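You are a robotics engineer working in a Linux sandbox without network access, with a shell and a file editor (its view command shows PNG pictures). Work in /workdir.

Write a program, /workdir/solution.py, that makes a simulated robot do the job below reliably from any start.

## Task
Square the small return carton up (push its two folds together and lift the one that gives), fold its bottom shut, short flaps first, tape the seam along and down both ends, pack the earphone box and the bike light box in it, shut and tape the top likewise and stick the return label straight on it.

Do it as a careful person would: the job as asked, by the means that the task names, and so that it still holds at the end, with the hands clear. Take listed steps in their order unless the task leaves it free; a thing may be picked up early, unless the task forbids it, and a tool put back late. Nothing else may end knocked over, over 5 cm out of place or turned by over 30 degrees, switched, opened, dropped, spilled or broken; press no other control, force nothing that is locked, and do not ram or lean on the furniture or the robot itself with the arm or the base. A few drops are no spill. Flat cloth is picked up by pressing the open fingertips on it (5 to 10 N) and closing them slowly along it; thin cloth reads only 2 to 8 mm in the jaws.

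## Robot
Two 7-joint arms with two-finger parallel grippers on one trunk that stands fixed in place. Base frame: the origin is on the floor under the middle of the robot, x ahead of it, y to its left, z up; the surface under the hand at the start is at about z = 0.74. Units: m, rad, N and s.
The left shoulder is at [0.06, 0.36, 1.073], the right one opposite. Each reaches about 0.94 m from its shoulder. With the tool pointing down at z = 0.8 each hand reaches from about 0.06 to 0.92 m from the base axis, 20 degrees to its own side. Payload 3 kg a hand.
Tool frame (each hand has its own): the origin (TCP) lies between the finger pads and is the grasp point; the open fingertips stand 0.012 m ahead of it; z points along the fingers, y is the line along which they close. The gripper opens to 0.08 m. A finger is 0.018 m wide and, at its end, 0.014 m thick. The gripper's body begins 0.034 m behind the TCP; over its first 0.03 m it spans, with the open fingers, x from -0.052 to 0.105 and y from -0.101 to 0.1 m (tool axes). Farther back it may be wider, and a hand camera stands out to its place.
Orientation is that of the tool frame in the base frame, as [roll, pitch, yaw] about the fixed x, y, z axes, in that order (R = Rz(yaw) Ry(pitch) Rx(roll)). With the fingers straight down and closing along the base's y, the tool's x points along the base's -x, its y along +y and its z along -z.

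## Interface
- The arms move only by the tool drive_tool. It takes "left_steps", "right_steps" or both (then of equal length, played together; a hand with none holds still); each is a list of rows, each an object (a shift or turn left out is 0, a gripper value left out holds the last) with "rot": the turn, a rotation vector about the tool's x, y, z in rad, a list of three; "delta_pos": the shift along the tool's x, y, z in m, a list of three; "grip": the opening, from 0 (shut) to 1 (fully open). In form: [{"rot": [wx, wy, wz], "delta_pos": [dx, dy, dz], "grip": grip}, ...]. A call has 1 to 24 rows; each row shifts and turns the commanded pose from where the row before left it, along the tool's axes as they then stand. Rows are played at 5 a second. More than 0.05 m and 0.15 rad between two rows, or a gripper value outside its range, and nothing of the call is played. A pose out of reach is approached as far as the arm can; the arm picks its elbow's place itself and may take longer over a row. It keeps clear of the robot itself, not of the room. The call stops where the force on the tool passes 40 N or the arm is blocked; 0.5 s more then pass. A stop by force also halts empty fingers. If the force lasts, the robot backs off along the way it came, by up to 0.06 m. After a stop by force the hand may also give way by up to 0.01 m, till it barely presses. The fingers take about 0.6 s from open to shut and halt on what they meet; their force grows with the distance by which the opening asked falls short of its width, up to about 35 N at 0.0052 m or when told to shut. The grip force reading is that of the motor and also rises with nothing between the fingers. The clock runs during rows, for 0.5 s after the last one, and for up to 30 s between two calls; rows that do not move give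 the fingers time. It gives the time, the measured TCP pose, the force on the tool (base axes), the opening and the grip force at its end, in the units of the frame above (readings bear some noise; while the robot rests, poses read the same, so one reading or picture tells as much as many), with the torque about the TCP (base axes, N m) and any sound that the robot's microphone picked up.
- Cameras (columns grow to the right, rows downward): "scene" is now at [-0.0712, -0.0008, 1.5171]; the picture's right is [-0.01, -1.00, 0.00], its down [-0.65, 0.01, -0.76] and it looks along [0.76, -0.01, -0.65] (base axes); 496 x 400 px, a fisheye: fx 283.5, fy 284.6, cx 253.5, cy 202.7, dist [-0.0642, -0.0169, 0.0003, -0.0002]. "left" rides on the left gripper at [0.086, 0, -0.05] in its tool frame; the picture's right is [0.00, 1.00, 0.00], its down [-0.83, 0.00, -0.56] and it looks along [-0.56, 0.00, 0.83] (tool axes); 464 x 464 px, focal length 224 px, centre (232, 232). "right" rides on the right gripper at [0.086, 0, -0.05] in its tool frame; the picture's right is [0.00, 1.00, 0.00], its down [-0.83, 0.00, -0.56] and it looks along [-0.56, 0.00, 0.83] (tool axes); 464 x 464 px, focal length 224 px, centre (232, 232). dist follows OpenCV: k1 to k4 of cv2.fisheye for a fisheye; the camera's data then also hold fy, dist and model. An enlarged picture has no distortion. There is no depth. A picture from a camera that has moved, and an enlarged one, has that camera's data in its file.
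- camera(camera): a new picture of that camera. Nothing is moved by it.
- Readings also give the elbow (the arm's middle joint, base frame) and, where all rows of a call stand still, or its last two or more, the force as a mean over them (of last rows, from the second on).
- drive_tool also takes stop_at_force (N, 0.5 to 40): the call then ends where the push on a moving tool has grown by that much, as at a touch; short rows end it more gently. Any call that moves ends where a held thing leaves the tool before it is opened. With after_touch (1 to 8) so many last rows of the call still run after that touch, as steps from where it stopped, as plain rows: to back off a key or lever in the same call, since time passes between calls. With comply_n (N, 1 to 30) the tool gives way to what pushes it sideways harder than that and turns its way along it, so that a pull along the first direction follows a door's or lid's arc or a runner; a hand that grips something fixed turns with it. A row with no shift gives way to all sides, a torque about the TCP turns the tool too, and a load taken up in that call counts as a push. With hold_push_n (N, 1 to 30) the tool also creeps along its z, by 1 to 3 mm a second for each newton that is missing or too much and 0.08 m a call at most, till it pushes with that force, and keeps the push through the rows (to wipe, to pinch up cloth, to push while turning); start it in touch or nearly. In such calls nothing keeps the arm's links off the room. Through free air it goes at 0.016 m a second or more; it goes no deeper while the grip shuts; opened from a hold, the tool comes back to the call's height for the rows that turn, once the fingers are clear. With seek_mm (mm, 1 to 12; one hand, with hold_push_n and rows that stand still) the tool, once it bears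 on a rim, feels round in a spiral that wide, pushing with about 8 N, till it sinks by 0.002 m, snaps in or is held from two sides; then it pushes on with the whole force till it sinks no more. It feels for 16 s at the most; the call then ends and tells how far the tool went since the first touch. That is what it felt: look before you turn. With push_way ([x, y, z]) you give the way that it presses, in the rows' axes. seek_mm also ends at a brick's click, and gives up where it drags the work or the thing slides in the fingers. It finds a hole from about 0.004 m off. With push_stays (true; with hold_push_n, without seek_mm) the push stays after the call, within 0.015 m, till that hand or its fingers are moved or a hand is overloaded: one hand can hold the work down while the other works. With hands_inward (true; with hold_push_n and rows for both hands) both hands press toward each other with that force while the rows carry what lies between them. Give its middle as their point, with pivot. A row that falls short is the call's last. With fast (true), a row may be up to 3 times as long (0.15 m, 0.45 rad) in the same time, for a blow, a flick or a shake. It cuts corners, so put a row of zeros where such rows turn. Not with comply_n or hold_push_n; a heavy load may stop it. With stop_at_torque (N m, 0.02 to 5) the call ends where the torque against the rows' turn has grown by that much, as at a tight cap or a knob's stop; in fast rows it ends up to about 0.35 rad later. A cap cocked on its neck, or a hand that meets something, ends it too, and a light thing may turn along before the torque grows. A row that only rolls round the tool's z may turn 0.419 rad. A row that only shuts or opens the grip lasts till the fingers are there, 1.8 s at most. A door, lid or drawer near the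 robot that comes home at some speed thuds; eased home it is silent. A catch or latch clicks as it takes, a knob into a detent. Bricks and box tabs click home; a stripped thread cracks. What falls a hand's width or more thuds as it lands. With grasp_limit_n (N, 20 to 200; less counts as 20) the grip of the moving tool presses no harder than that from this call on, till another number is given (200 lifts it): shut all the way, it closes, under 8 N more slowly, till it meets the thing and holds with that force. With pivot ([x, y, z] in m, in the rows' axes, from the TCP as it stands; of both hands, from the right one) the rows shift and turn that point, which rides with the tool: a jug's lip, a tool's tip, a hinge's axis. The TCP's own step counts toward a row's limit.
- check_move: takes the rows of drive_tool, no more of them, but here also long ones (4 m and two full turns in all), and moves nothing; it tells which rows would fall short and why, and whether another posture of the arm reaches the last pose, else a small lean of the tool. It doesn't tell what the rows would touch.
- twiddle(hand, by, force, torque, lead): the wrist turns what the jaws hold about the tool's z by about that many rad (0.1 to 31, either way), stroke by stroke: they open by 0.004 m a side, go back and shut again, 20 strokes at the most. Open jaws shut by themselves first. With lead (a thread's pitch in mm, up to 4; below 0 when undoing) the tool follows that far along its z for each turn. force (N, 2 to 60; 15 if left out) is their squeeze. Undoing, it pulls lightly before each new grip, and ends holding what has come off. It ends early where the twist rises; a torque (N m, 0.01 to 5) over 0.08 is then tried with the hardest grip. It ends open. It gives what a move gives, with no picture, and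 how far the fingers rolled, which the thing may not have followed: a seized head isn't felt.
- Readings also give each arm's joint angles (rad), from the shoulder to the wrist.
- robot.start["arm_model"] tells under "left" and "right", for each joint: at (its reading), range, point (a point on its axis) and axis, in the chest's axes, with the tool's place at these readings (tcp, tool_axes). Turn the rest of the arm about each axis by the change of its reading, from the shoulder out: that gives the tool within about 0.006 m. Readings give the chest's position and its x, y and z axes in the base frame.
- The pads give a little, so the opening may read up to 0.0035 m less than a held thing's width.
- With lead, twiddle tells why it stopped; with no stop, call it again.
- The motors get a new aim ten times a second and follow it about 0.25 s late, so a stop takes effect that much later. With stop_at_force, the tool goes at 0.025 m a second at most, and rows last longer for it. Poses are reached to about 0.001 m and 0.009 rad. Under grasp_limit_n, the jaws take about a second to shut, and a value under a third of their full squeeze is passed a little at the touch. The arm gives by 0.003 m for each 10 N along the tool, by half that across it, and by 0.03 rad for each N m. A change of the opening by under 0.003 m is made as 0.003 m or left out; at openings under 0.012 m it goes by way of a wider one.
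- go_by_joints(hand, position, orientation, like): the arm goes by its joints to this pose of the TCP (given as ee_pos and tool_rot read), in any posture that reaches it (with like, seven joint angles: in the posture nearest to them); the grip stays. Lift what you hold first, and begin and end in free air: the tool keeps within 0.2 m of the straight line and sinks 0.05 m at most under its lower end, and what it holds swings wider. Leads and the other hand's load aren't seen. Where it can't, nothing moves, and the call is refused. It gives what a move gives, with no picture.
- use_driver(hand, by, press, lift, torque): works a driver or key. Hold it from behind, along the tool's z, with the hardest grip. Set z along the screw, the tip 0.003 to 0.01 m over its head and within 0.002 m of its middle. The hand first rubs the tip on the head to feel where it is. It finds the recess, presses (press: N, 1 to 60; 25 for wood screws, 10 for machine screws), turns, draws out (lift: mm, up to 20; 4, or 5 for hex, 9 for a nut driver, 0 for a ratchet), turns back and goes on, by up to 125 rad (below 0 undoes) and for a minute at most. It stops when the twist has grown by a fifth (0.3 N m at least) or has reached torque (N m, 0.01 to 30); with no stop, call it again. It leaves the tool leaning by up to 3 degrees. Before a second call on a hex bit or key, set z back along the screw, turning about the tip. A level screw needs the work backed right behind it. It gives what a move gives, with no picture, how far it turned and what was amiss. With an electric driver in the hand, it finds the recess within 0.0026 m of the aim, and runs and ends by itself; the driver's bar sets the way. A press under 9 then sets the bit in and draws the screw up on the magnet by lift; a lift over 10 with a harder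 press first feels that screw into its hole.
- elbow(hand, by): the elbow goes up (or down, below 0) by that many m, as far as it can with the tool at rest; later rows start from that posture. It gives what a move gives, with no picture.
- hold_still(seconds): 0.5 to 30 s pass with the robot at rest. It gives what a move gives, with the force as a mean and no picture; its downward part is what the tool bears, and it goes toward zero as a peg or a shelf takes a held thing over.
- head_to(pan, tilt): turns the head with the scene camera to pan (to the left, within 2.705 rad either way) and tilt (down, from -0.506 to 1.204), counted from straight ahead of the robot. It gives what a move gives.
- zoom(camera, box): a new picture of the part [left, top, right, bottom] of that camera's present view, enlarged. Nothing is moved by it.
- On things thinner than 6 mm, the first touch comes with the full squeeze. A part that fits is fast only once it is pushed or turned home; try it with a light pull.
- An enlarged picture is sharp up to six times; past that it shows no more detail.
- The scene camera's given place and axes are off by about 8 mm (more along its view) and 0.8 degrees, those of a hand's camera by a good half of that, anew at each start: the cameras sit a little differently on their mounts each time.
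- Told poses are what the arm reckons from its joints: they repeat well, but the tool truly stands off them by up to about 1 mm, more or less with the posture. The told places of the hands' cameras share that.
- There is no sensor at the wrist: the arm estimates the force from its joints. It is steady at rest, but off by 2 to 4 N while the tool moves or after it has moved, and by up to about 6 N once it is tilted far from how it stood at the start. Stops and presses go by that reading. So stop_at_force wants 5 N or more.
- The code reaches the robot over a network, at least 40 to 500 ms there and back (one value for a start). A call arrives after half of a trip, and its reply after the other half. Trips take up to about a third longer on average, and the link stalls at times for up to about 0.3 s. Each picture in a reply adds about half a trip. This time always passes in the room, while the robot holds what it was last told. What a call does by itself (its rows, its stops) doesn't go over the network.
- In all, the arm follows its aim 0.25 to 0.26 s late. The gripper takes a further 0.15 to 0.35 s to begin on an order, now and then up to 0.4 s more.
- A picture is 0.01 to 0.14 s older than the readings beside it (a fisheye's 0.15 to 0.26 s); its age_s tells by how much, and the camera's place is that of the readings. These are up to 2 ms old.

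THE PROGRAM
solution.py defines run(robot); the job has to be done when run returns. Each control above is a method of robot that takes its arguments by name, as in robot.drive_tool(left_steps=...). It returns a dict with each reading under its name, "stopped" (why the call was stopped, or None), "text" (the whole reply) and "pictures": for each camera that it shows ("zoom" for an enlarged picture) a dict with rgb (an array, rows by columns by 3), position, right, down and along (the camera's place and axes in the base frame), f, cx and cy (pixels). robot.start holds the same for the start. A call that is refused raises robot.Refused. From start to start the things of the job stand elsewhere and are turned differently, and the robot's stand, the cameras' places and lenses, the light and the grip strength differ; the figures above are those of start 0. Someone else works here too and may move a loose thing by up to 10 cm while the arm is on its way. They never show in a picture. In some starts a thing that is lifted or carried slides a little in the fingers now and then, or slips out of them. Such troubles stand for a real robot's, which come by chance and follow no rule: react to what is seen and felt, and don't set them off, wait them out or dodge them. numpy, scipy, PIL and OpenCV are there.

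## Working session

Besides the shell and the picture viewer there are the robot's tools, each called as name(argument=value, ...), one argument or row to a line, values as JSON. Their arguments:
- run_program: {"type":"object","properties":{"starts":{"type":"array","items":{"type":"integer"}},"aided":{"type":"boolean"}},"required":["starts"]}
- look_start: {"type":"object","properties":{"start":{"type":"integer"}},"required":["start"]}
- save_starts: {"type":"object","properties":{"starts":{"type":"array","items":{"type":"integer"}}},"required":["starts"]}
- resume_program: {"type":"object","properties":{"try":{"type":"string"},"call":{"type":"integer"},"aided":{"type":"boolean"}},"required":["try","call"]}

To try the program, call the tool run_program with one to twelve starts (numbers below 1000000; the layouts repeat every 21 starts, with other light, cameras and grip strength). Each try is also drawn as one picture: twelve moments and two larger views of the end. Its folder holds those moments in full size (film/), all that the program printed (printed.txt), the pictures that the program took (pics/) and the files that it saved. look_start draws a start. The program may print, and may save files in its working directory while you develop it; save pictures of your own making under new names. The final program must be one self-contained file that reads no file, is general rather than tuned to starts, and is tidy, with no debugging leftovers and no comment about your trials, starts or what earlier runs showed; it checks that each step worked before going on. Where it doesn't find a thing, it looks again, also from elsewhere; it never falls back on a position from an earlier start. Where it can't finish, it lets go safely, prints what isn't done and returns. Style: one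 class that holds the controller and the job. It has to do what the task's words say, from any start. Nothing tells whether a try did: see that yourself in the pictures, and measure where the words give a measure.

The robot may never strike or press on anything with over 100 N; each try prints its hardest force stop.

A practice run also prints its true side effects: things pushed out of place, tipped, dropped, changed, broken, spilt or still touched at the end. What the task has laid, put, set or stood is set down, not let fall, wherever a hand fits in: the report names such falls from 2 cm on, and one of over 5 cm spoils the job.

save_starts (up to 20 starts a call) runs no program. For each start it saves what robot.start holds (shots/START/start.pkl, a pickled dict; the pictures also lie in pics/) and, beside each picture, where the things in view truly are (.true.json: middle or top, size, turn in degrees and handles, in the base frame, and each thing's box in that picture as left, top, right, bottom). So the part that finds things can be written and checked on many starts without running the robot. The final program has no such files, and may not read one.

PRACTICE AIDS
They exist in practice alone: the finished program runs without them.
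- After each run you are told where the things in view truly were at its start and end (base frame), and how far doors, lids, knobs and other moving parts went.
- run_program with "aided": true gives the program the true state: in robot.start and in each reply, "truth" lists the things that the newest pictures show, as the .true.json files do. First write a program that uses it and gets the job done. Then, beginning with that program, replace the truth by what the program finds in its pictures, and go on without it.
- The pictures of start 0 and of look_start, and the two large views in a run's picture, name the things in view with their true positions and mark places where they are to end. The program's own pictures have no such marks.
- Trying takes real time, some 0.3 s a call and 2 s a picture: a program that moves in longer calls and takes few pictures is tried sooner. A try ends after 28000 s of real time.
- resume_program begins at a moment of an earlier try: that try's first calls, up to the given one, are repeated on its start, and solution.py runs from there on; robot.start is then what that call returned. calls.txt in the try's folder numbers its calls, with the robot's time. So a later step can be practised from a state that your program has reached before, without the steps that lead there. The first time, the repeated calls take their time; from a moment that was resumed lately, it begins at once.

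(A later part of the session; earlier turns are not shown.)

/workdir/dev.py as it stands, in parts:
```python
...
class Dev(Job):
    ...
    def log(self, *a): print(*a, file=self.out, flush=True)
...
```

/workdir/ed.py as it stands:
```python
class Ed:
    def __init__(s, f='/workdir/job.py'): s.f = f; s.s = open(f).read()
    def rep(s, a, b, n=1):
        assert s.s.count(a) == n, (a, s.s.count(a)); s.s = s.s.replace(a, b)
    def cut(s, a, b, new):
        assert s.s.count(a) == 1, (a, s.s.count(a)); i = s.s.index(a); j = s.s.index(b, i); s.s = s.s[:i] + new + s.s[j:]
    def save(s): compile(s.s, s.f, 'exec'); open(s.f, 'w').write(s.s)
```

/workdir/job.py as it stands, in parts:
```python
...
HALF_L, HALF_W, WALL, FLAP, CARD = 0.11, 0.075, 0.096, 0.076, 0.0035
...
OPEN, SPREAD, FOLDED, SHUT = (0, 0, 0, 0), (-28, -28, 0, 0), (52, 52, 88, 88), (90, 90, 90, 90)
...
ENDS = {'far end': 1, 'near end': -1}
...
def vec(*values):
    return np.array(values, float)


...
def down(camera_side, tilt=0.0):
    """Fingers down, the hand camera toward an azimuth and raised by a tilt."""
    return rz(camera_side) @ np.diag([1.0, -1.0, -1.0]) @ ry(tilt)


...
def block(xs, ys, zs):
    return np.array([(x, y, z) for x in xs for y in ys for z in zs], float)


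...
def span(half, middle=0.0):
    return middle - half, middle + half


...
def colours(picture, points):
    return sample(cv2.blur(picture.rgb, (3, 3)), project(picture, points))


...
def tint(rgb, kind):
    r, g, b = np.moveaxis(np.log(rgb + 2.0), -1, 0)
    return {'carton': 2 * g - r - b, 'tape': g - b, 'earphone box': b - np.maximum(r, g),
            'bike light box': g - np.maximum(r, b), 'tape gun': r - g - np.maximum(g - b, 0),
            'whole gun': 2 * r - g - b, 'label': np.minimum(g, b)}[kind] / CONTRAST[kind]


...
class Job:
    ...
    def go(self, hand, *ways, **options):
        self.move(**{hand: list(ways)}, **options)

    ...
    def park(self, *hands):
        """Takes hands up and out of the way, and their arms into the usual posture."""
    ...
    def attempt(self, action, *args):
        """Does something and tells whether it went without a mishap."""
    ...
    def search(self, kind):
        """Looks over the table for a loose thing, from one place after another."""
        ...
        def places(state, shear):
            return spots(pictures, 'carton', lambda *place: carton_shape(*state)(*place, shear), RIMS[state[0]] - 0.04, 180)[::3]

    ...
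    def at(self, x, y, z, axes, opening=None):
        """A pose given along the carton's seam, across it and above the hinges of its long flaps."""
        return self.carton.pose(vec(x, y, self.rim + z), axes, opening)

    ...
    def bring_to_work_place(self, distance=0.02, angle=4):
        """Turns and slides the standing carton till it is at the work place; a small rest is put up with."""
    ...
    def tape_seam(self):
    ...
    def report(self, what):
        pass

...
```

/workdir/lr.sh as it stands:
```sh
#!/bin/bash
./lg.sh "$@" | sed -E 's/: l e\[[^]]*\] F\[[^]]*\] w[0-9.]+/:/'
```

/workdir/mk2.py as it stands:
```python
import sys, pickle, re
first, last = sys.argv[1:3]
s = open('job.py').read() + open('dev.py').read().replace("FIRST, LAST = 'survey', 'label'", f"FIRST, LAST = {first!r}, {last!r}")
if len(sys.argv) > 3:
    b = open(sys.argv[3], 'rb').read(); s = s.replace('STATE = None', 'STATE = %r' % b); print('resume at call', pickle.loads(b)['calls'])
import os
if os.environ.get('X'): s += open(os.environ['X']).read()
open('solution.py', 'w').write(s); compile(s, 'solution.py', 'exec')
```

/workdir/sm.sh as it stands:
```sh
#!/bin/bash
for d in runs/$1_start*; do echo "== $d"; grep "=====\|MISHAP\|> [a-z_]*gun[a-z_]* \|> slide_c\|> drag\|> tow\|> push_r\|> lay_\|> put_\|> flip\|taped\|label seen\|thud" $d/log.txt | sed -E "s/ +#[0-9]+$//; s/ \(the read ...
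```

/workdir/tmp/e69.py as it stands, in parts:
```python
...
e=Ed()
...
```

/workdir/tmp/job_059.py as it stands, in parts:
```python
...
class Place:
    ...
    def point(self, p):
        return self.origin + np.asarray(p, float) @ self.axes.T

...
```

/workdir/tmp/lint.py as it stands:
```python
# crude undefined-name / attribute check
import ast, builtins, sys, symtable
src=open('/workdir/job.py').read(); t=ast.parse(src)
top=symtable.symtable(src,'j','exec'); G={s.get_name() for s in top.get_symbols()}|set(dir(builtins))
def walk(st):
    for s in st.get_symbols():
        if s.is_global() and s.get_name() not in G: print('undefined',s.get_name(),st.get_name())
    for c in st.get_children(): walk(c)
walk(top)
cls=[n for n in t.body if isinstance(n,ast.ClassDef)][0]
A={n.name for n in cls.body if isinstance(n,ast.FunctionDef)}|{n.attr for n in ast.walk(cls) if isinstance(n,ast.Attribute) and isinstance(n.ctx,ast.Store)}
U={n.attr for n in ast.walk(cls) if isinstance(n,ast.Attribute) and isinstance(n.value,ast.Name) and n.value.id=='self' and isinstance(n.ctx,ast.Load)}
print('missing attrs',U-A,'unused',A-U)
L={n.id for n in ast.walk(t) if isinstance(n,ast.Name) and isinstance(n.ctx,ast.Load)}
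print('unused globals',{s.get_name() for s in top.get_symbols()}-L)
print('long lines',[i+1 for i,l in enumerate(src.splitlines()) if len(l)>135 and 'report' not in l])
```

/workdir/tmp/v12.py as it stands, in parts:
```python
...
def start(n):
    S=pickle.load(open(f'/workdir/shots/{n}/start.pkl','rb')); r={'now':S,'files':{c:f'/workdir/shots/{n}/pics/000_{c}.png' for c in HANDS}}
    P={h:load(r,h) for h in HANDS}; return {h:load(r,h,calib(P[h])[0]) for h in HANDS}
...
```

```bash
cd /workdir && ./sm.sh 080 | sed 's/taped? [^;]*;//g'; grep -h "taped?\|reach" runs/080*/log.txt | sed -E 's/ +/ /g; s/^\[[0-9]+ //' | cut -c1-110;  grep -h "elbow" runs/080*/log.txt | sort | tail -3
```

```text
== runs/080_start14
|survey;|clear;|square;|stand;|fold1;|tape1;lay_strip;taped [near end, seam]:;push_round (92,);push_round (92,);drag_carton (np.float64(0.02529576948054952),);lay_strip;MISHAP the tape does not take on the seam [lay_strip, tape_along];taped [far end, seam]:;lay_strip;MISHAP the tape does not take on the seam [lay_strip, tape_along];taped [far end, seam]:;lay_strip;MISHAP the tape does not take on the seam [lay_strip, tape_along];taped [far end, seam]:;lay_strip;MISHAP the tape does not take on the seam [lay_strip, tape_along];taped [far end, seam]:;lay_strip;MISHAP the tape does not take on the seam [lay_strip, tape_along];taped [far end, seam]:;lay_strip;MISHAP the tape does not take on the seam [lay_strip, tape_along];taped [far end, seam]:;lay_strip;MISHAP the tape does not take on the seam [lay_strip, tape_along];taped [far end, seam]:;
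== runs/080_start19
|survey;|clear;MISHAP (left hand): the force on the tool changed by as much as was asked; the commanded pose now lies on the rows line, as far along as the tool got [move_box, take_box];|square;|stand;|fold1;|tape1;lay_strip;taped [near end, seam]:;push_round (92,);push_round (np.float64(88.83755763949422),);lay_strip;TAPED;|turn;flip;|pack;put_box_in (earphone box,);put_box_in (bike light box,);|fold2;|tape2;lay_strip;taped [near end, seam]:;push_round (92,);push_round (np.float64(82.03992891768449),);lay_strip;TAPED;|label;label seen [-4.1 1.2] 0.8 0.90: true [-2.2 -1.6 -3. ] 0.6;label seen [-3.7 0.9] 0.7 0.88: true [-2.4 -2.8 -3. ] 0.5;
== runs/080_start4
|survey;|clear;|square;|stand;|fold1;|tape1;lay_strip;MISHAP (right hand): SLIP [lay_strip, take_gun];taped []:;slide_carton;drag_gun;slide_carton;lay_strip;221 heard: thud;MISHAP (right hand): SLIP [lay_strip];taped []:;slide_carton;drag_gun;MISHAP (right hand): the force on the tool passed its limit at 40 N [drag_gun, shift];turn_gun_over;MISHAP (right hand): SLIP [turn_gun_over];topple_gun;drag_gun;drag_gun;drag_gun;straighten_gun;slide_carton;lay_strip;self.park(left); self.log( self.end_shows_tape(far end);
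== runs/080_start6
|survey;|clear;|square;|stand;|fold1;|tape1;lay_strip;taped [near end, seam]:;push_round (92,);push_round (np.float64(88.45284566573966),);lay_strip;MISHAP the tape does not take on the seam [lay_strip, tape_along];taped [far end, seam]:;lay_strip;MISHAP the tape does not take on the seam [lay_strip, tape_along];taped [far end, seam]:;lay_strip;MISHAP the tape does not take on the seam [lay_strip, tape_along];taped [far end, seam]:;slide_carton;lay_strip;TAPED;|turn;flip;|pack;put_box_in (earphone box,);put_box_in (bike light box,);|fold2;|tape2;lay_strip;MISHAP (right hand): SLIP [lay_strip, leave_carton, lay_gun_down];taped [near end, seam]:;slide_carton;drag_gun;push_round (92,);MISHAP the right hand cannot reach its aim [push_round, both, move];push_round (92,);MISHAP the right hand cannot reach its aim [push_round, both, move];push_round (92,);MISHAP the right hand cannot reach its aim [push_round, both, move];push_round (92,);MISHAP the right hand cannot reach its aim [push_round, both, move];push_round (92,);MISHAP the right hand cannot reach its aim [push_round, both, move];push_round (92,);MISHAP the right hand cannot reach its aim [push_round, both, move];push_round (92,);MISHAP the right hand cannot reach its aim [push_round, both, move];push_round (92,);MISHAP the right hand cannot reach its aim [push_round, both, move];
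 !! 195 right hand out of reach, approached as far as the arm can: row 1
 !! 197 right hand out of reach, approached as far as the arm can: row 1
 !! 199 right hand out of reach, approached as far as the arm can: row 1
 !! 201 right hand out of reach, approached as far as the arm can: row 1
taped? BARE:
 !! 214 right hand out of reach, approached as far as the arm can: row 18 (row 18: the arm is stretched; short
#215] taped? far end [[-0. -0. -0. 0. 0. 0. -0. 0. -0. -0. 0. 0.]]: r e[0. 0. 0.] F[ 1. 2. -0.] w79.9
#219] taped? near end [[1.6 1.6 1.6 1.6 1.6 1.7 1.6 1.5 1.5 1.5 1.4 1.5]]: r e[ 0.7 -0.1 -0.1] F[ 0. -1. 1.] w
 !! 281 right hand out of reach, approached as far as the arm can: row 1
 !! 283 right hand out of reach, approached as far as the arm can: row 1
 !! 285 right hand out of reach, approached as far as the arm can: row 1
 !! 303 right hand out of reach, approached as far as the arm can: row 18 (row 18: the arm is stretched; short
#304] taped? far end [[1.8 1.9 1.9 1.9 1.9 2. 1.9 1.9 1.8 2. 2. 2.1]]: r e[0. 0. 0.] F[-2. 1. 1.] w79.9
 !! 335 right hand out of reach, approached as far as the arm can: row 1
 !! 337 right hand out of reach, approached as far as the arm can: row 1
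 !! 339 right hand out of reach, approached as far as the arm can: row 1
 !! 357 right hand out of reach, approached as far as the arm can: row 17 (row 17: the arm is stretched; short
#358] taped? far end [[1.9 2. 1.9 1.8 1.9 2. 1.8 1.8 1.8 1.8 1.9 1.9]]: r e[0. 0. 0.] F[-1. -2. 0.] w79.9
 !! 389 right hand out of reach, approached as far as the arm can: row 1
 !! 391 right hand out of reach, approached as far as the arm can: row 1
 !! 393 right hand out of reach, approached as far as the arm can: row 1
 !! 411 right hand out of reach, approached as far as the arm can: row 17 (row 17: the arm is stretched; short
#412] taped? far end [[2. 2. 2.1 2. 2. 1.8 1.8 1.8 1.9 2. 1.9 2. ]]: r e[0. 0. 0.] F[-1. 0. 1.] w79.9
 !! 443 right hand out of reach, approached as far as the arm can: row 1
 !! 445 right hand out of reach, approached as far as the arm can: row 1
 !! 447 right hand out of reach, approached as far as the arm can: row 1
 !! 465 right hand out of reach, approached as far as the arm can: row 17 (row 17: the arm is stretched; short
#466] taped? far end [[1.9 1.8 2. 1.8 1.9 1.9 1.8 1.8 1.9 1.8 1.8 2. ]]: r e[0. 0. 0.] F[-2. -1. 0.] w79.9
 !! 497 right hand out of reach, approached as far as the arm can: row 1
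 !! 499 right hand out of reach, approached as far as the arm can: row 1
 !! 501 right hand out of reach, approached as far as the arm can: row 1
 !! 519 right hand out of reach, approached as far as the arm can: row 17 (row 17: the arm is stretched; short
#520] taped? far end [[1.9 1.8 1.8 1.8 1.9 2. 1.7 1.7 1.7 1.7 1.8 1.7]]: r e[0. 0. 0.] F[0. 0. 0.] w79.9
 !! 551 right hand out of reach, approached as far as the arm can: row 1
 !! 553 right hand out of reach, approached as far as the arm can: row 1
 !! 555 right hand out of reach, approached as far as the arm can: row 1
 !! 573 right hand out of reach, approached as far as the arm can: row 16 (row 16: the arm is stretched; short
#574] taped? far end [[1.9 1.9 2.1 2. 1.9 2.1 1.8 1.8 2. 2. 1.8 1.7]]: r e[0. 0. 0.] F[-2. -1. 0.] w79.9
 !! 605 right hand out of reach, approached as far as the arm can: row 1
 !! 607 right hand out of reach, approached as far as the arm can: row 1
 !! 609 right hand out of reach, approached as far as the arm can: row 1
 !! 627 right hand out of reach, approached as far as the arm can: row 16 (row 16: the arm is stretched; short
#628] taped? far end [[1.9 1.9 1.6 1.8 1.7 1.7 1.8 1.7 1.6 1.6 1.7 1.7]]: r e[0. 0. 0.] F[-0. 0. 0.] w79.9
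 !! 214 right hand out of reach, approached as far as the arm can: row 1
 !! 216 right hand out of reach, approached as far as the arm can: row 1
 !! 218 right hand out of reach, approached as far as the arm can: row 1
 !! 220 right hand out of reach, approached as far as the arm can: row 1
taped? BARE:
#234] taped? far end [[-0. -0. -0. -0. 0. -0. -0. 0. 0. 0. 0. -0.]]: r e[0.1 1.2 0.5] F[ 0. -1. -0.] w80.1
#238] taped? near end [[1.4 1.5 1.5 1.4 1.4 1.3 1.3 1.3 1.3 1.3 1.3 1.4]]: r e[0.1 0.7 0.2] F[ 1. 0. -1.] w80.
 !! 288 right hand out of reach, approached as far as the arm can: row 1
 !! 290 right hand out of reach, approached as far as the arm can: row 1
 !! 292 right hand out of reach, approached as far as the arm can: row 1
 !! 294 right hand out of reach, approached as far as the arm can: row 1
#306] taped? far end [[1.9 2. 1.9 1.9 1.8 1.9 2. 1.9 1.9 2. 1.9 2. ]]: r e[-0.5 0.1 -1.3] F[ 1. -0. -1.] w80.1
#309] taped? near end [[1.3 1.3 1.3 1.4 1.3 1.3 1.3 1.3 1.3 1.3 1.3 1.3]]: r e[-0.2 -0.2 -1. ] F[ 1. -0. -2.] 
 !! 471 right hand out of reach, approached as far as the arm can: row 1
 !! 473 right hand out of reach, approached as far as the arm can: row 1
 !! 475 right hand out of reach, approached as far as the arm can: row 1
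 !! 477 right hand out of reach, approached as far as the arm can: row 1
taped? BARE:
#492] taped? far end [[-0. 0. 0. 0. 0. 0.1 0. 0. 0. 0. 0. 0.2]]: r e[-0.4 -0.5 -0.9] F[-0. -1. 0.] w80.1
#496] taped? near end [[1.4 1.4 1.4 1.4 1.3 1.3 1.4 1.3 1.3 1.3 1.3 1.3]]: r e[ 0.7 -0.6 -0.1] F[-0. -0. -1.] 
 !! 546 right hand out of reach, approached as far as the arm can: row 1
 !! 548 right hand out of reach, approached as far as the arm can: row 1
 !! 550 right hand out of reach, approached as far as the arm can: row 1
 !! 552 right hand out of reach, approached as far as the arm can: row 1
#565] taped? far end [[1.9 1.9 1.8 1.9 1.9 1.9 2. 1.9 1.9 1.8 1.9 1.9]]: r e[ 0.2 -0. -0.8] F[-1. 0. -0.] w80.
#568] taped? near end [[1.4 1.5 1.4 1.5 1.5 1.5 1.4 1.4 1.4 1.4 1.5 1.4]]: r e[ 0.4 0.3 -0.5] F[-0. -0. 0.] w8
 !! 413 right hand out of reach, approached as far as the arm can: row 1
 !! 415 right hand out of reach, approached as far as the arm can: row 1
 !! 417 right hand out of reach, approached as far as the arm can: row 1
 !! 419 right hand out of reach, approached as far as the arm can: row 1
taped? BARE:
 !! 433 right hand out of reach, approached as far as the arm can: row 14 (row 14: the arm is stretched; short
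 self.park('left'); self.log('taped? BARE:'); self.end_shows_tape('far end')
 raise Trouble('the %s hand cannot reach its aim' % short[0])
RuntimeError: the right hand cannot reach its aim
 !! 435 right hand out of reach, approached as far as the arm can: row 1 (row 1: the arm is stretched; short b
 !! 186 right hand out of reach, approached as far as the arm can: row 1
 !! 188 right hand out of reach, approached as far as the arm can: row 1
 !! 190 right hand out of reach, approached as far as the arm can: row 1
 !! 192 right hand out of reach, approached as far as the arm can: row 1
taped? BARE:
#207] taped? far end [[-0. 0.1 0. 0. -0. 0.1 -0.1 0. 0. -0. 0. -0. ]]: r e[ 0. -0.9 -0. ] F[0. 0. 0.] w80.2
#211] taped? near end [[1.4 1.3 1.3 1.3 1.2 1.1 1.4 1.2 1.3 1.2 1.3 1.3]]: r e[ 0.2 -0.9 0.3] F[-0. -0. 1.] w8
 !! 264 right hand out of reach, approached as far as the arm can: row 1
 !! 266 right hand out of reach, approached as far as the arm can: row 1
 !! 268 right hand out of reach, approached as far as the arm can: row 1
#288] taped? far end [[1.6 1.7 1.8 1.7 1.7 1.8 1.6 1.6 1.6 1.6 1.7 1.6]]: r e[ 0.5 -0.1 -0.7] F[-1. 0. 0.] w80
 !! 319 right hand out of reach, approached as far as the arm can: row 1
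 !! 321 right hand out of reach, approached as far as the arm can: row 1
 !! 323 right hand out of reach, approached as far as the arm can: row 1
#343] taped? far end [[1.3 1.4 1.4 1.4 1.5 1.4 1.3 1.3 1.5 1.5 1.4 1.5]]: r e[-0.3 0.5 -0.7] F[ 0. -0. -0.] w8
 !! 374 right hand out of reach, approached as far as the arm can: row 1
 !! 376 right hand out of reach, approached as far as the arm can: row 1
 !! 378 right hand out of reach, approached as far as the arm can: row 1
#398] taped? far end [[1.4 1.6 1.6 1.5 1.5 1.4 1.2 1.3 1.2 1.2 1.4 1.3]]: r e[-0.1 -0. -0.5] F[-1. -1. -0.] w8
 !! 441 right hand out of reach, approached as far as the arm can: row 1
 !! 443 right hand out of reach, approached as far as the arm can: row 1
 !! 445 right hand out of reach, approached as far as the arm can: row 1
 !! 447 right hand out of reach, approached as far as the arm can: row 1
#462] taped? far end [[1.6 1.6 1.7 1.8 1.7 1.7 1.1 1.4 1.2 1.5 1.6 1.7]]: r e[ 0.6 -1.6 0.5] F[ 0. -1. 1.] w80
#465] taped? near end [[1.2 1.3 1.3 1.4 1.4 1.2 1.3 1.2 1.4 1.4 1.3 1.3]]: r e[ 0.1 -1.8 1. ] F[-0. -0. -0.] w
 !! 628 right hand out of reach, approached as far as the arm can: row 1
 !! 630 right hand out of reach, approached as far as the arm can: row 1
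 !! 632 right hand out of reach, approached as far as the arm can: row 1
 !! 634 right hand out of reach, approached as far as the arm can: row 1
taped? BARE:
#651] taped? far end [[ 0. 0. -0. 0.1 0.1 -0. 0. 0. -0. 0. 0.1 0.1]]: r e[-0.4 -0.3 -0.3] F[-1. -0. 1.] w80.2
#655] taped? near end [[1.4 1.4 1.5 1.4 1.4 1.2 1.3 1.4 1.3 1.3 1.2 1.2]]: r e[ 0.3 -0.1 -0. ] F[0. 0. 1.] w80
 !! 691 right hand out of reach, approached as far as the arm can: row 18 (row 18: the arm is stretched; short
 !! MISHAP the right hand cannot reach its aim ['push_round', 'both', 'move']
 !! 696 right hand out of reach, approached as far as the arm can: row 5 (row 5: the arm is stretched; short b
 !! 702 right hand out of reach, approached as far as the arm can: row 13 (row 13: the arm is stretched; short
 !! MISHAP the right hand cannot reach its aim ['push_round', 'both', 'move']
 !! 707 right hand out of reach, approached as far as the arm can: row 5 (row 5: the arm is stretched; short b
 !! 713 right hand out of reach, approached as far as the arm can: row 13 (row 13: the arm is stretched; short
 !! MISHAP the right hand cannot reach its aim ['push_round', 'both', 'move']
 !! 718 right hand out of reach, approached as far as the arm can: row 5 (row 5: the arm is stretched; short b
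 !! 724 right hand out of reach, approached as far as the arm can: row 13 (row 13: the arm is stretched; short
 !! MISHAP the right hand cannot reach its aim ['push_round', 'both', 'move']
 !! 729 right hand out of reach, approached as far as the arm can: row 5 (row 5: the arm is stretched; short b
 !! 735 right hand out of reach, approached as far as the arm can: row 13 (row 13: the arm is stretched; short
 !! MISHAP the right hand cannot reach its aim ['push_round', 'both', 'move']
 !! 740 right hand out of reach, approached as far as the arm can: row 5 (row 5: the arm is stretched; short b
 !! 746 right hand out of reach, approached as far as the arm can: row 13 (row 13: the arm is stretched; short
 !! 747 right hand out of reach, approached as far as the arm can: row 3 (row 3: the arm is stretched; short b
 !! MISHAP the right hand cannot reach its aim ['push_round', 'both', 'move']
 !! 752 right hand out of reach, approached as far as the arm can: row 6 (row 6: the arm is stretched; short b
 !! 758 right hand out of reach, approached as far as the arm can: row 13 (row 13: the arm is stretched; short
 !! 759 right hand out of reach, approached as far as the arm can: row 2 (row 2: the arm is stretched; short b
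 !! MISHAP the right hand cannot reach its aim ['push_round', 'both', 'move']
 !! 764 right hand out of reach, approached as far as the arm can: row 5 (row 5: the arm is stretched; short b
 !! 770 right hand out of reach, approached as far as the arm can: row 13 (row 13: the arm is stretched; short
 !! MISHAP the right hand cannot reach its aim ['push_round', 'both', 'move']
 !! 775 right hand out of reach, approached as far as the arm can: row 5 (row 5: the arm is stretched; short b
elbow (-0.414, 239)
elbow (-0.4209, 569)
elbow (-0.4241, 212)
```

```bash
cd /workdir && h(){ awk '/push_round/{f=1} f' runs/$1/log.txt | grep "press \|roll \|found\|gun slide\|gripped" | sed -E 's/ +/ /g; s/\[ /[/g; s/ \]/]/g; s/\. / /g; s/\.\]/]/g; s/ w[0-9.]+//g; s/^\[[0-9]+ //' | cut -c1-170 | sed -n "$2p"; }; h 080_start14 3,14; echo; h 068_start14 2,11; echo; h 080_start6 2,13; echo; h 080_start19 2,12
```

```text
#252] found carton: (0.635 0.038 -16.8) | bb=90.2 bt=-2.9 fb=90.2 lb=89.9 lw=89.8 | d[1.2 -1.6] -0.1
#261] gun gripped: l e[1.2 0.1 5.7] F[-2 -2 10] r e[-0.5 -0.1 1.5] F[-0 -1 3] grip 26.8 0.2
#264] gun slide [2.9 -0.6 -11.6] 0.92:
#266] press 0.0010 8.4: l e[1.3 0.2 5.7] F[-2 -2 9] r e[0.3 0.3 4.8] F[-1 -2 8]
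#267] roll [-0.063 0.014 6] 0.0010 8.4 : l e[1.3 0.1 5.7] F[-2 -2 9] r e[0.3 -0.1 4.7] F[-0 -0 8]
#270] roll [-0.063 0.014 6] 0.0030 11.5 : l e[1.3 0.1 5.7] F[-2 -2 9] r e[0.5 0.6 6.7] F[-1 -1 11]
#273] roll [-0.063 0.014 6] 0.0050 16.3 : l e[1.3 0.1 5.7] F[-2 -2 9] r e[-0.1 1.1 8.7] F[-0 -1 15]
#276] roll [-0.063 0.014 6] 0.0070 21.2 : l e[1.2 0.1 5.7] F[-1 -2 9] r e[-0.8 1.5 10.7] F[-0 -0 20]
#279] roll [-0.063 0.014 6] 0.0090 24.1 : l e[1.3 -0 5.7] F[-1 -2 9] r e[-1 2.3 12.5] F[2 -1 23]
#287] gun slide [2 -7 -10.5] 0.92:
#300] found carton: (0.636 0.042 -16.7) | bb=90.2 fb=90.3 lb=89.9 lw=89.8 | d[1.1 -1.4] -0.1
#315] gun gripped: l e[-0 -0.3 6.1] F[-2 -2 8] r e[0.5 -0.3 1.3] F[-1 -1 1] grip 27.2 0.2

#234] found carton: (0.614 0.038 -13.9) | bb=90.1 bt=-5.2 fb=90.2 lb=89.9 lw=88.2 | d[1.3 -1.7] 0.0
#244] found carton: (0.615 0.043 -15.1) | bb=90.1 bt=-4.9 fb=90.2 lb=89.9 lw=88.2 | d[1.3 -1] -0.0
#252] gun gripped: l e[0.5 0.1 5.9] F[-2 -1 10] r e[-0.3 -1.1 0.7] F[-1 -0 1] grip 27.0 0.0
#255] gun slide [1.5 -0.8 -11.3] 0.91:
#257] press 0.0010 9.5: l e[0.6 0.1 5.9] F[-2 -1 10] r e[-1.6 -0.3 3.8] F[-0 1 9]
#258] roll [-0.063 0.014 6] 0.0010 10.4 heard: rip: l e[0.6 0.1 5.9] F[-2 -1 10] r e[-0.8 -0.8 3.8] F[-2 -0 10]
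#259] roll [-0.106 0.014 6] 0.0004 9.4 heard: rip: l e[0.6 0.1 5.9] F[-2 -1 10] r e[0.1 -0.9 3.2] F[-1 -1 9]
#264] press 0.0000 2.2: l e[0.9 0.1 5.8] F[-0 -2 10] r e[-2.7 -3.6 -0.2] F[-5 -2 -0]
#265] press 0.0018 4.3: l e[1.4 0.2 5.9] F[1 -2 10] r e[-3.2 -3 0.1] F[-7 -0 -2]
#266] press 0.0026 5.8: l e[1.8 0.3 5.7] F[2 -2 9] r e[-3 -3.3 -0.2] F[-8 -1 -1]

#235] found carton: (0.637 0.009 -20.9) | bb=90.2 fb=90.2 lb=89.9 lw=88.4 | d[-0.4 -1.1] -0.3
#244] gun gripped: l e[0.3 -0.1 6.3] F[-2 -4 16] r e[0.4 -0 1] F[-2 1 1] grip 24.2 1.4
#247] gun slide [2.1 -0.2 -8.1] 0.92:
#249] press 0.0010 9.8: l e[0.4 0.2 6.3] F[-1 -3 15] r e[-0.4 0.6 4.9] F[2 2 8]
#250] roll [-0.063 0.014 6] 0.0010 10.2 : l e[0.4 0.2 6.3] F[-1 -3 15] r e[-0.4 0.3 4.9] F[3 1 8]
#253] roll [-0.063 0.014 6] 0.0030 13.3 : l e[0.5 0.2 6.3] F[-1 -3 15] r e[0.2 0.6 6.8] F[4 1 11]
#256] roll [-0.063 0.014 6] 0.0050 17.6 : l e[0.4 0.2 6.3] F[-0 -3 15] r e[-0.3 1.1 8.7] F[3 1 16]
#259] roll [-0.063 0.014 6] 0.0070 21.9 : l e[0.5 0.2 6.3] F[-0 -3 15] r e[0.1 1.2 10.8] F[3 1 20]
#262] roll [-0.063 0.014 6] 0.0090 22.2 : l e[0.5 0.2 6.3] F[0 -3 15] r e[-0.8 0.9 12.6] F[4 2 20]
#270] gun slide [2.3 -7.2 -7.6] 0.92:
#284] found carton: (0.639 0.014 -20.6) | bb=90.2 fb=90.3 lb=90 lw=88.3 rb=90 | d[-0.2 -1] -0.6
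#299] gun gripped: l e[0.8 -0.1 6.5] F[-2 -3 14] r e[-0.5 0.5 1.3] F[1 -0 2] grip 24.2 0.9

#262] found carton: (0.635 0.013 -21.7) | bb=90.2 fb=90.2 lb=89.9 lw=88.1 | d[-1.4 -2.5] 0.0
#271] gun gripped: l e[1.8 0.5 6.5] F[-1 -4 14] r e[-0.1 -0.4 1] F[2 -1 -1] grip 21.1 0.3
#274] gun slide [3.2 -0.9 -10.3] 0.82:
#276] press 0.0010 5.8: l e[1.8 0.7 6.5] F[-1 -3 14] r e[0.2 0.5 3.6] F[2 -3 -0]
#277] press 0.0019 7.1: l e[1.8 0.7 6.5] F[-1 -3 14] r e[0.3 0.5 4.4] F[1 -3 1]
#278] roll [-0.063 0.014 6] 0.0019 7.3 heard: rip, rip, rip: l e[1.8 0.7 6.5] F[-1 -3 14] r e[0.2 0.4 4.2] F[2 -4 1]
#279] roll [-0.106 0.014 6] 0.0021 7.7 heard: rip: l e[1.8 0.7 6.5] F[-1 -3 14] r e[0.3 0.6 4.4] F[1 -3 2]
#284] press 0.0021 6.7: l e[3 0.6 6.3] F[3 -3 13] r e[-3.4 -1.4 0.5] F[-6 -1 -8]
#285] roll [-0.124 -0.033 104] 0.0021 5.9 heard: rip: l e[3 0.6 6.3] F[3 -4 13] r e[-3.3 -1.4 -0.1] F[-5 -1 -5]
#286] roll [-0.124 -0.056 104] 0.0023 6.3 heard: rip: l e[3 0.6 6.3] F[3 -4 13] r e[-3.5 -1.6 0.1] F[-6 -2 -5]
#296] gun slide [2.7 -5.6 -9.2] 0.84:
```

```bash
cd /workdir && python3 - <<'E'
import glob,re
for f in sorted(glob.glob('runs/0[5-8]*/log.txt')):
    L=open(f).read().split('\n'); away=''
    for i,l in enumerate(L):
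        if '] away' in l: away=l.split('] away')[1].split(': l ')[0].replace('heard:','').strip()
        if l.startswith('====='): step=l.split()[1]
        if 'gun slide' in l and i+1<len(L) and 'press 0.0010' in L[i+1]:
            j=i+1
            while 'press' in L[j]: j+=1
            if '-0.063' not in L[j]: continue
            k=j
            while 'roll [-0.063' in L[k] and 'rip' not in L[k]: k+=1
            sq=lambda s: re.sub(r' +',' ',s)
            print(f[5:-8],step,'fails',k-j,'rips',L[k].count('rip'),sq(l.split('slide')[1][:-6]),sq(re.search(r'r e(\[.*?\])',L[i+1]).group(1)),'| prev:',away)
E
```

```text
065_start10 tape1 fails 0 rips 2  [ 1.1 0.2 -12.6] [-0.1 -0.3 1.7] | prev: snap
065_start16 tape1 fails 0 rips 3  [ 1. 1. -13.] [ 0.4 -0.7 2.7] | prev: snap
065_start16 tape2 fails 0 rips 3  [ 1.2 0.6 -11.1] [1. 0.1 0.6] | prev: snap
065_start19 tape1 fails 0 rips 2  [ 2.6 -1.2 -9. ] [-0.9 -0.4 3.2] | prev: snap
065_start19 tape2 fails 0 rips 3  [ 3.2 -1.7 -9.1] [-0.1 0.5 2.9] | prev: snap
065_start3 tape1 fails 0 rips 2  [ 1.7 -1.9 -8.4] [-0.1 0.8 3.4] | prev: 
065_start6 tape1 fails 0 rips 2  [ 1.9 1.3 -12.5] [-1.8 -0.8 4.2] | prev: snap
065_start6 tape2 fails 0 rips 3  [ 1.7 0.6 -12.7] [-0.8 -0. 3.8] | prev: snap
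068_start11 tape1 fails 0 rips 2  [ 3.4 3.1 -10.4] [-0.3 0. 3.3] | prev: snap
068_start11 tape2 fails 0 rips 2  [ 3.1 2.8 -10.3] [-0. 0.1 1.3] | prev: snap
068_start14 tape1 fails 0 rips 1  [ 1.5 -0.8 -11.3] [-1.6 -0.3 3.8] | prev: snap
068_start14 tape2 fails 0 rips 2  [ 0.3 -1.3 -12.7] [0.1 0.1 3.6] | prev: snap
068_start16 tape2 fails 0 rips 2  [ 1. 0.9 -13.6] [-0.1 -0.5 1.9] | prev: snap
068_start17 tape1 fails 0 rips 2  [ 2.8 -1.9 -7.1] [-0.7 0.4 3.2] | prev: snap
068_start17 tape2 fails 0 rips 3  [ 3.3 -2.3 -9. ] [ 0.2 -1. 2.4] | prev: snap
068_start4 tape1 fails 0 rips 3  [ 3.4 1.3 -12. ] [ 0.4 -1.1 2.6] | prev: snap
068_start4 tape2 fails 0 rips 2  [ 1.9 1.4 -12.8] [-0.3 -0.6 2. ] | prev: snap
079_start19 tape1 fails 0 rips 2  [ 2.7 -0.5 -11.4] [0.9 0.6 3.8] | prev: snap
079_start19 tape2 fails 0 rips 2  [ 2. -0.5 -6.8] [-0.6 0.4 2.2] | prev: snap
079_start3 tape1 fails 0 rips 1  [ 2.1 -3.4 -8.1] [-0.8 -0.1 3.1] | prev: 
079_start4 tape1 fails 5 rips 1  [ 2.2 0.7 -9.3] [0.1 0.4 3.5] | prev: snap
079_start4 tape1 fails 0 rips 3  [ 1.9 1.2 -11.5] [-1.4 -0.4 3.8] | prev: snap
079_start4 tape2 fails 0 rips 3  [ 2.4 1.2 -8.8] [-0.6 -0.2 1.7] | prev: snap
080_start14 tape1 fails 5 rips 1  [ 2.9 -0.6 -11.6] [0.3 0.3 4.8] | prev: snap
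080_start14 tape1 fails 5 rips 1  [ 3. -0.4 -12. ] [-0. 1.2 5.1] | prev: snap
080_start14 tape1 fails 5 rips 1  [ 3.4 -0.4 -10.7] [-0.5 0.7 4.8] | prev: snap
080_start14 tape1 fails 5 rips 1  [ 1.3 0.2 -8.7] [-0.9 -0.1 4.4] | prev: snap
080_start14 tape1 fails 5 rips 1  [ 4. -0.8 -13.2] [-1. 0.8 5.3] | prev: snap
080_start14 tape1 fails 5 rips 1  [ 3.2 -0.2 -10.9] [-0. 0.8 4.7] | prev: snap
080_start14 tape1 fails 5 rips 1  [ 3.5 -0.8 -14.1] [-0.1 1.2 5.5] | prev: snap
080_start19 tape1 fails 0 rips 3  [ 3.2 -0.9 -10.3] [0.2 0.5 3.6] | prev: snap
080_start19 tape2 fails 0 rips 2  [ 2. -1.1 -9.6] [0.6 0.1 2.5] | prev: snap
080_start6 tape1 fails 5 rips 1  [ 2.1 -0.2 -8.1] [-0.4 0.6 4.9] | prev: snap
080_start6 tape1 fails 5 rips 1  [ 1.8 -0. -8.5] [-0.4 0.1 4.5] | prev: snap
080_start6 tape1 fails 5 rips 1  [ 1.9 -1.7 -7.3] [-1.3 1.2 4.7] | prev: snap
080_start6 tape1 fails 0 rips 3  [ 2.2 -1.4 -8. ] [0.6 1.1 4. ] | prev: snap
```

```bash
cd /workdir && python3 - <<'E'
import sys; sys.path.insert(0,'/workdir')
from ed import Ed
e=Ed()
e.rep('''Where no tape is heard to run, it
        goes back and presses harder. Gives the depth that the push needed, or None if the tape did not take."""''','''Where no tape is heard to run onto bare
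        card, it goes back and presses harder. Gives the depth that the push needed, or None if the tape did not take."""''')
e.rep("""        for start, end in zip(stops, stops[1:]):
            for attempt""","""        for start, end in zip(stops, stops[1:]):
            middle = (vec(*start[:2]) + end[:2]) / 2
            for attempt""")
e.rep("""                if 'rip' in self.heard:
""","""                if 'rip' in self.heard or any(np.linalg.norm(middle - spot) < 0.02 for spot in self.taped_spots):
                    self.taped_spots.append(middle)
""")
e.rep("""        self.taped = set()
        self.packed""","""        self.taped, self.taped_spots = set(), []
        self.packed""")
e.rep("""        self.taped = set()
        for _ in range(8):""","""        self.taped, self.taped_spots = set(), []
        for _ in range(8):""")
e.rep("""        \"\"\"Makes the carton's ends change places.\"\"\"
""","""        \"\"\"Makes the carton's ends change places.\"\"\"
        self.bring_to_work_place(0.03, 10)
""")
e.rep("""for part in self.taped}
""","""for part in self.taped}
        self.taped_spots = [spot * vec(-1, 1) for spot in self.taped_spots]
""")
e.cut("    def end_shows_tape(self, end):","    def tape_seam(self):",'''    def view_end(self, way):
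        self.park('left')
        self.go('right', self.at(0, 0, 0.16, down(270), 0.08),
                self.at(way * (HALF_L + 0.045), 0, 0.07, down(270 + 90 * way, 25 * (way > 0))), rest=2, slack=1.0)

    def end_shows_tape(self, end):
        """Looks at one end of the carton and tells whether tape runs down its middle."""
        def wall(y):
            points = block((ENDS[end] * (HALF_L + CARD),), span(y), self.rim - np.linspace(0.01, 0.04, 6))
            return tint(colours(picture, self.carton.point(points)[None]), 'tape')

        self.attempt(self.view_end, ENDS[end])
        picture = self.picture('right')
        self.report('packed? %s %s' % (end, np.round(np.percentile(wall(0.008) - np.median(wall(0.052)), [0, 30, 100]), 1)))
        return np.mean(wall(0.008) - np.median(wall(0.052)) > 0.5) > 0.7

''')
e.rep("""                self.flaps = SHUT
                self.park('left')
""","""                self.flaps = SHUT
""")
e.save()
E
python3 tmp/lint.py; python3 mk2.py tape1 tape1 runs/080_start14/after_fold1.pkl; grep -m3 "row 1" runs/080_start14/log.txt | cut -c1-200; grep -A12 -m1 "^### 195 " runs/080_start14/text.txt | cut -c1-200 | head -4
```

```text
missing attrs set() unused {'run', '__init__', 'set_down'}
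unused globals {'run'}
long lines []
resume at call 153
   !! 195 right hand out of reach, approached as far as the arm can: row 1
   !! 197 right hand out of reach, approached as far as the arm can: row 1
   !! 199 right hand out of reach, approached as far as the arm can: row 1
### 195 elbow {'hand': 'right', 'by': 0.15} 
 clock: 477.0
left_ee_pos: [0.683, 0.1176, 0.8893]
left_tool_rot: [-2.248, 0.006, 2.878]
```

resume_program(
  try="080_start14",
  call=153,
  aided=true,
)

```text
start 14: the program ran to its end; ended at 766 s after 155 calls; force stops 0; side effects: none; picture: runs/081_start14/film.png
truly, at the start (base frame, m): small return carton middle [0.745, 0.155, 0.742], turned -90.0 degrees; earphone box middle [0.687, 0.331, 0.757], turned -177.0 degrees; small return carton inside top [0.703, 0.155, 0.818], turned -90.0 degrees; bike light box middle [0.838, 0.404, 0.76], turned -166.0 degrees; return label middle [0.788, -0.375, 0.815], turned -90.0 degrees; small return carton right bottom flap middle [0.663, -0.03, 0.744], turned to -0.0 degrees (shut 90.0, open 0.0); small return carton back bottom flap middle [0.659, 0.005, 0.751], turned to 0.0 degrees (shut 90.0, open 0.0); small return carton left bottom flap middle [0.663, 0.19, 0.748], turned to 0.0 degrees (shut 90.0, open 0.0); small return carton front bottom flap middle [0.659, 0.155, 0.742], turned to 0.0 degrees (shut 90.0, open 0.0); red tape gun middle [0.769, -0.212, 0.769], turned 0.0 degrees; small return carton back wall middle [0.745, 0.005, 0.751], turned to 178.0 degrees (shut 90.0, open 0.0); small return carton left wall middle [0.745, 0.19, 0.748], turned to 2.0 degrees (shut 90.0, open 0.0); small return carton left top flap middle [0.827, 0.19, 0.748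], turned to 0.0 degrees (shut 90.0, open 0.0); small return carton back top flap middle [0.831, 0.005, 0.751], turned to 0.0 degrees (shut 90.0, open 0.0)
truly, at the end (base frame, m): small return carton middle [0.624, -0.041, 0.864], turned -13.0 degrees; earphone box middle [0.63, 0.469, 0.757], turned -180.0 degrees; small return carton inside top [0.641, 0.034, 0.906], turned -13.0 degrees; bike light box middle [0.759, 0.469, 0.76], turned -180.0 degrees; return label middle [0.788, -0.375, 0.815], turned -90.0 degrees; small return carton left bottom flap middle [0.57, 0.051, 0.908], turned to 89.8 degrees (shut 90.0, open 0.0); small return carton back bottom flap middle [0.65, 0.072, 0.912], turned to 90.1 degrees (shut 90.0, open 0.0); small return carton left wall middle [0.533, 0.059, 0.864], turned to 89.8 degrees (shut 90.0, open 0.0); small return carton back wall middle [0.659, 0.109, 0.864], turned to 90.2 degrees (shut 90.0, open 0.0); small return carton front bottom flap middle [0.633, -0.003, 0.912], turned to 90.0 degrees (shut 90.0, open 0.0); small return carton left top flap middle [0.533, 0.059, 0.782], turned to -0.0 degrees (shut 90.0, open 0.0)
truly, parts that move: small return carton right bottom flap turns from 90 (shut) to 0 (open) degrees: -0 at the start, -0.4 to 115.1 on the way, 89.8 at the end; small return carton back bottom flap turns from 90 (shut) to 0 (open) degrees: 0 at the start, -2.2 to 90.3 on the way, 90.1 at the end; small return carton left bottom flap turns from 90 (shut) to 0 (open) degrees: 0 at the start, -0.2 to 119.7 on the way, 89.8 at the end; small return carton front bottom flap turns from 90 (shut) to 0 (open) degrees: 0 at the start, 0 to 90.3 on the way, 90 at the end; small return carton back wall turns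 from 90 (shut) to 0 (open) degrees: 178 at the start, 45 to 178 on the way, 90.2 at the end; small return carton left wall turns from 90 (shut) to 0 (open) degrees: 2 at the start, 2 to 135 on the way, 89.8 at the end; small return carton left top flap turns from 90 (shut) to 0 (open) degrees: 0 at the start, 0 to 0 on the way, -0 at the end; small return carton back top flap turns from 90 (shut) to 0 (open) degrees: 0 at the start, -9.4 to 3.2 on the way, 0.9 at the end
DONE up to tape1
```

```bash
cd /workdir && d=$(ls -d runs/081*); echo $d; grep "press 0.0010\|roll \|packed?\|taped\|MISHAP\|away\|stretched" $d/log.txt | sed -E 's/ +/ /g; s/\[ /[/g; s/ \]/]/g; s/\. / /g; s/\.\]/]/g; s/ w[0-9.]+//g; s/^\[[0-9]+ //; s/l e.*r e/e/' | cut -c1-130
```

```text
runs/081_start14
#174] press 0.0010 3.9: e[-0.4 0.6 3.1] F[0 0 4]
#176] roll [0.08 0.014 -4] 0.0026 11.0 heard: rip: e[0.4 0.2 4.7] F[-1 0 11]
#177] roll [0.055 0.014 -8] 0.0019 7.6 heard: rip: e[0.3 0.8 3.5] F[-0 2 8]
#183] roll [0.023 0.014 -3.707] 0.0020 6.4 heard: rip: e[0.2 0.5 3.6] F[-1 -1 7]
#184] roll [-0.009 0.014 0.587] 0.0024 7.8 heard: rip, rip: e[0.7 0.4 4.2] F[-0 0 8]
#185] roll [-0.042 0.014 4.88] 0.0024 9.4 heard: rip, rip: e[0.9 0.6 4.5] F[2 -0 10]
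#186] roll [-0.074 0.014 6] 0.0021 9.5 heard: rip: e[1.3 0.5 3.9] F[-0 -0 10]
#187] roll [-0.106 0.014 6] 0.0017 7.8 heard: rip: e[0.3 0.4 3.6] F[1 1 8]
#194] roll [-0.124 -0.033 104] 0.0026 6.3 heard: rip: e[-2.7 -0.5 -0.1] F[-9 1 1]
#195] roll [-0.124 -0.056 104] 0.0027 5.4 heard: rip: e[-2.5 -0.5 -0.2] F[-8 0 0]
#201] away heard: snap: e[-0.3 -1.5 -0.4] F[-1 0 0]
#217] packed? near end [1.3 1.4 1.5]: r e[0.8 -0.5 -0.1] F[-0 -0 2]
#217] taped ['near end', 'seam']:
#264] press 0.0010 8.9: e[0.5 0.6 4.6] F[-0 -2 8]
#265] roll [-0.063 0.014 6] 0.0010 9.9 : e[0.2 1.2 4.7] F[-0 -1 10]
#266] roll [-0.106 0.014 6] 0.0005 7.4 : e[0.8 0.4 4.2] F[-0 1 7]
#273] roll [-0.124 -0.033 104] 0.0014 2.2 : e[-2.5 -0.5 0.7] F[-4 0 1]
#276] roll [-0.124 -0.033 104] 0.0034 6.2 : e[-2.6 -0.4 0.4] F[-8 -0 2]
#279] roll [-0.124 -0.033 104] 0.0054 3.7 heard: rip: e[-2.2 -0.9 0] F[-6 -2 -1]
#280] roll [-0.124 -0.056 104] 0.0061 5.4 heard: rip: e[-2.5 -1.3 0] F[-8 -1 0]
#286] away heard: snap: e[0.4 -0.1 -0] F[-2 0 -2]
#300] packed? far end [1.6 1.7 1.8]: r e[0 0.4 -1.3] F[-1 -1 1]
#303] packed? near end [1.3 1.3 1.5]: r e[-0 -0.2 -0.6] F[-1 -0 1]
#303] taped ['far end', 'near end', 'seam']:
```

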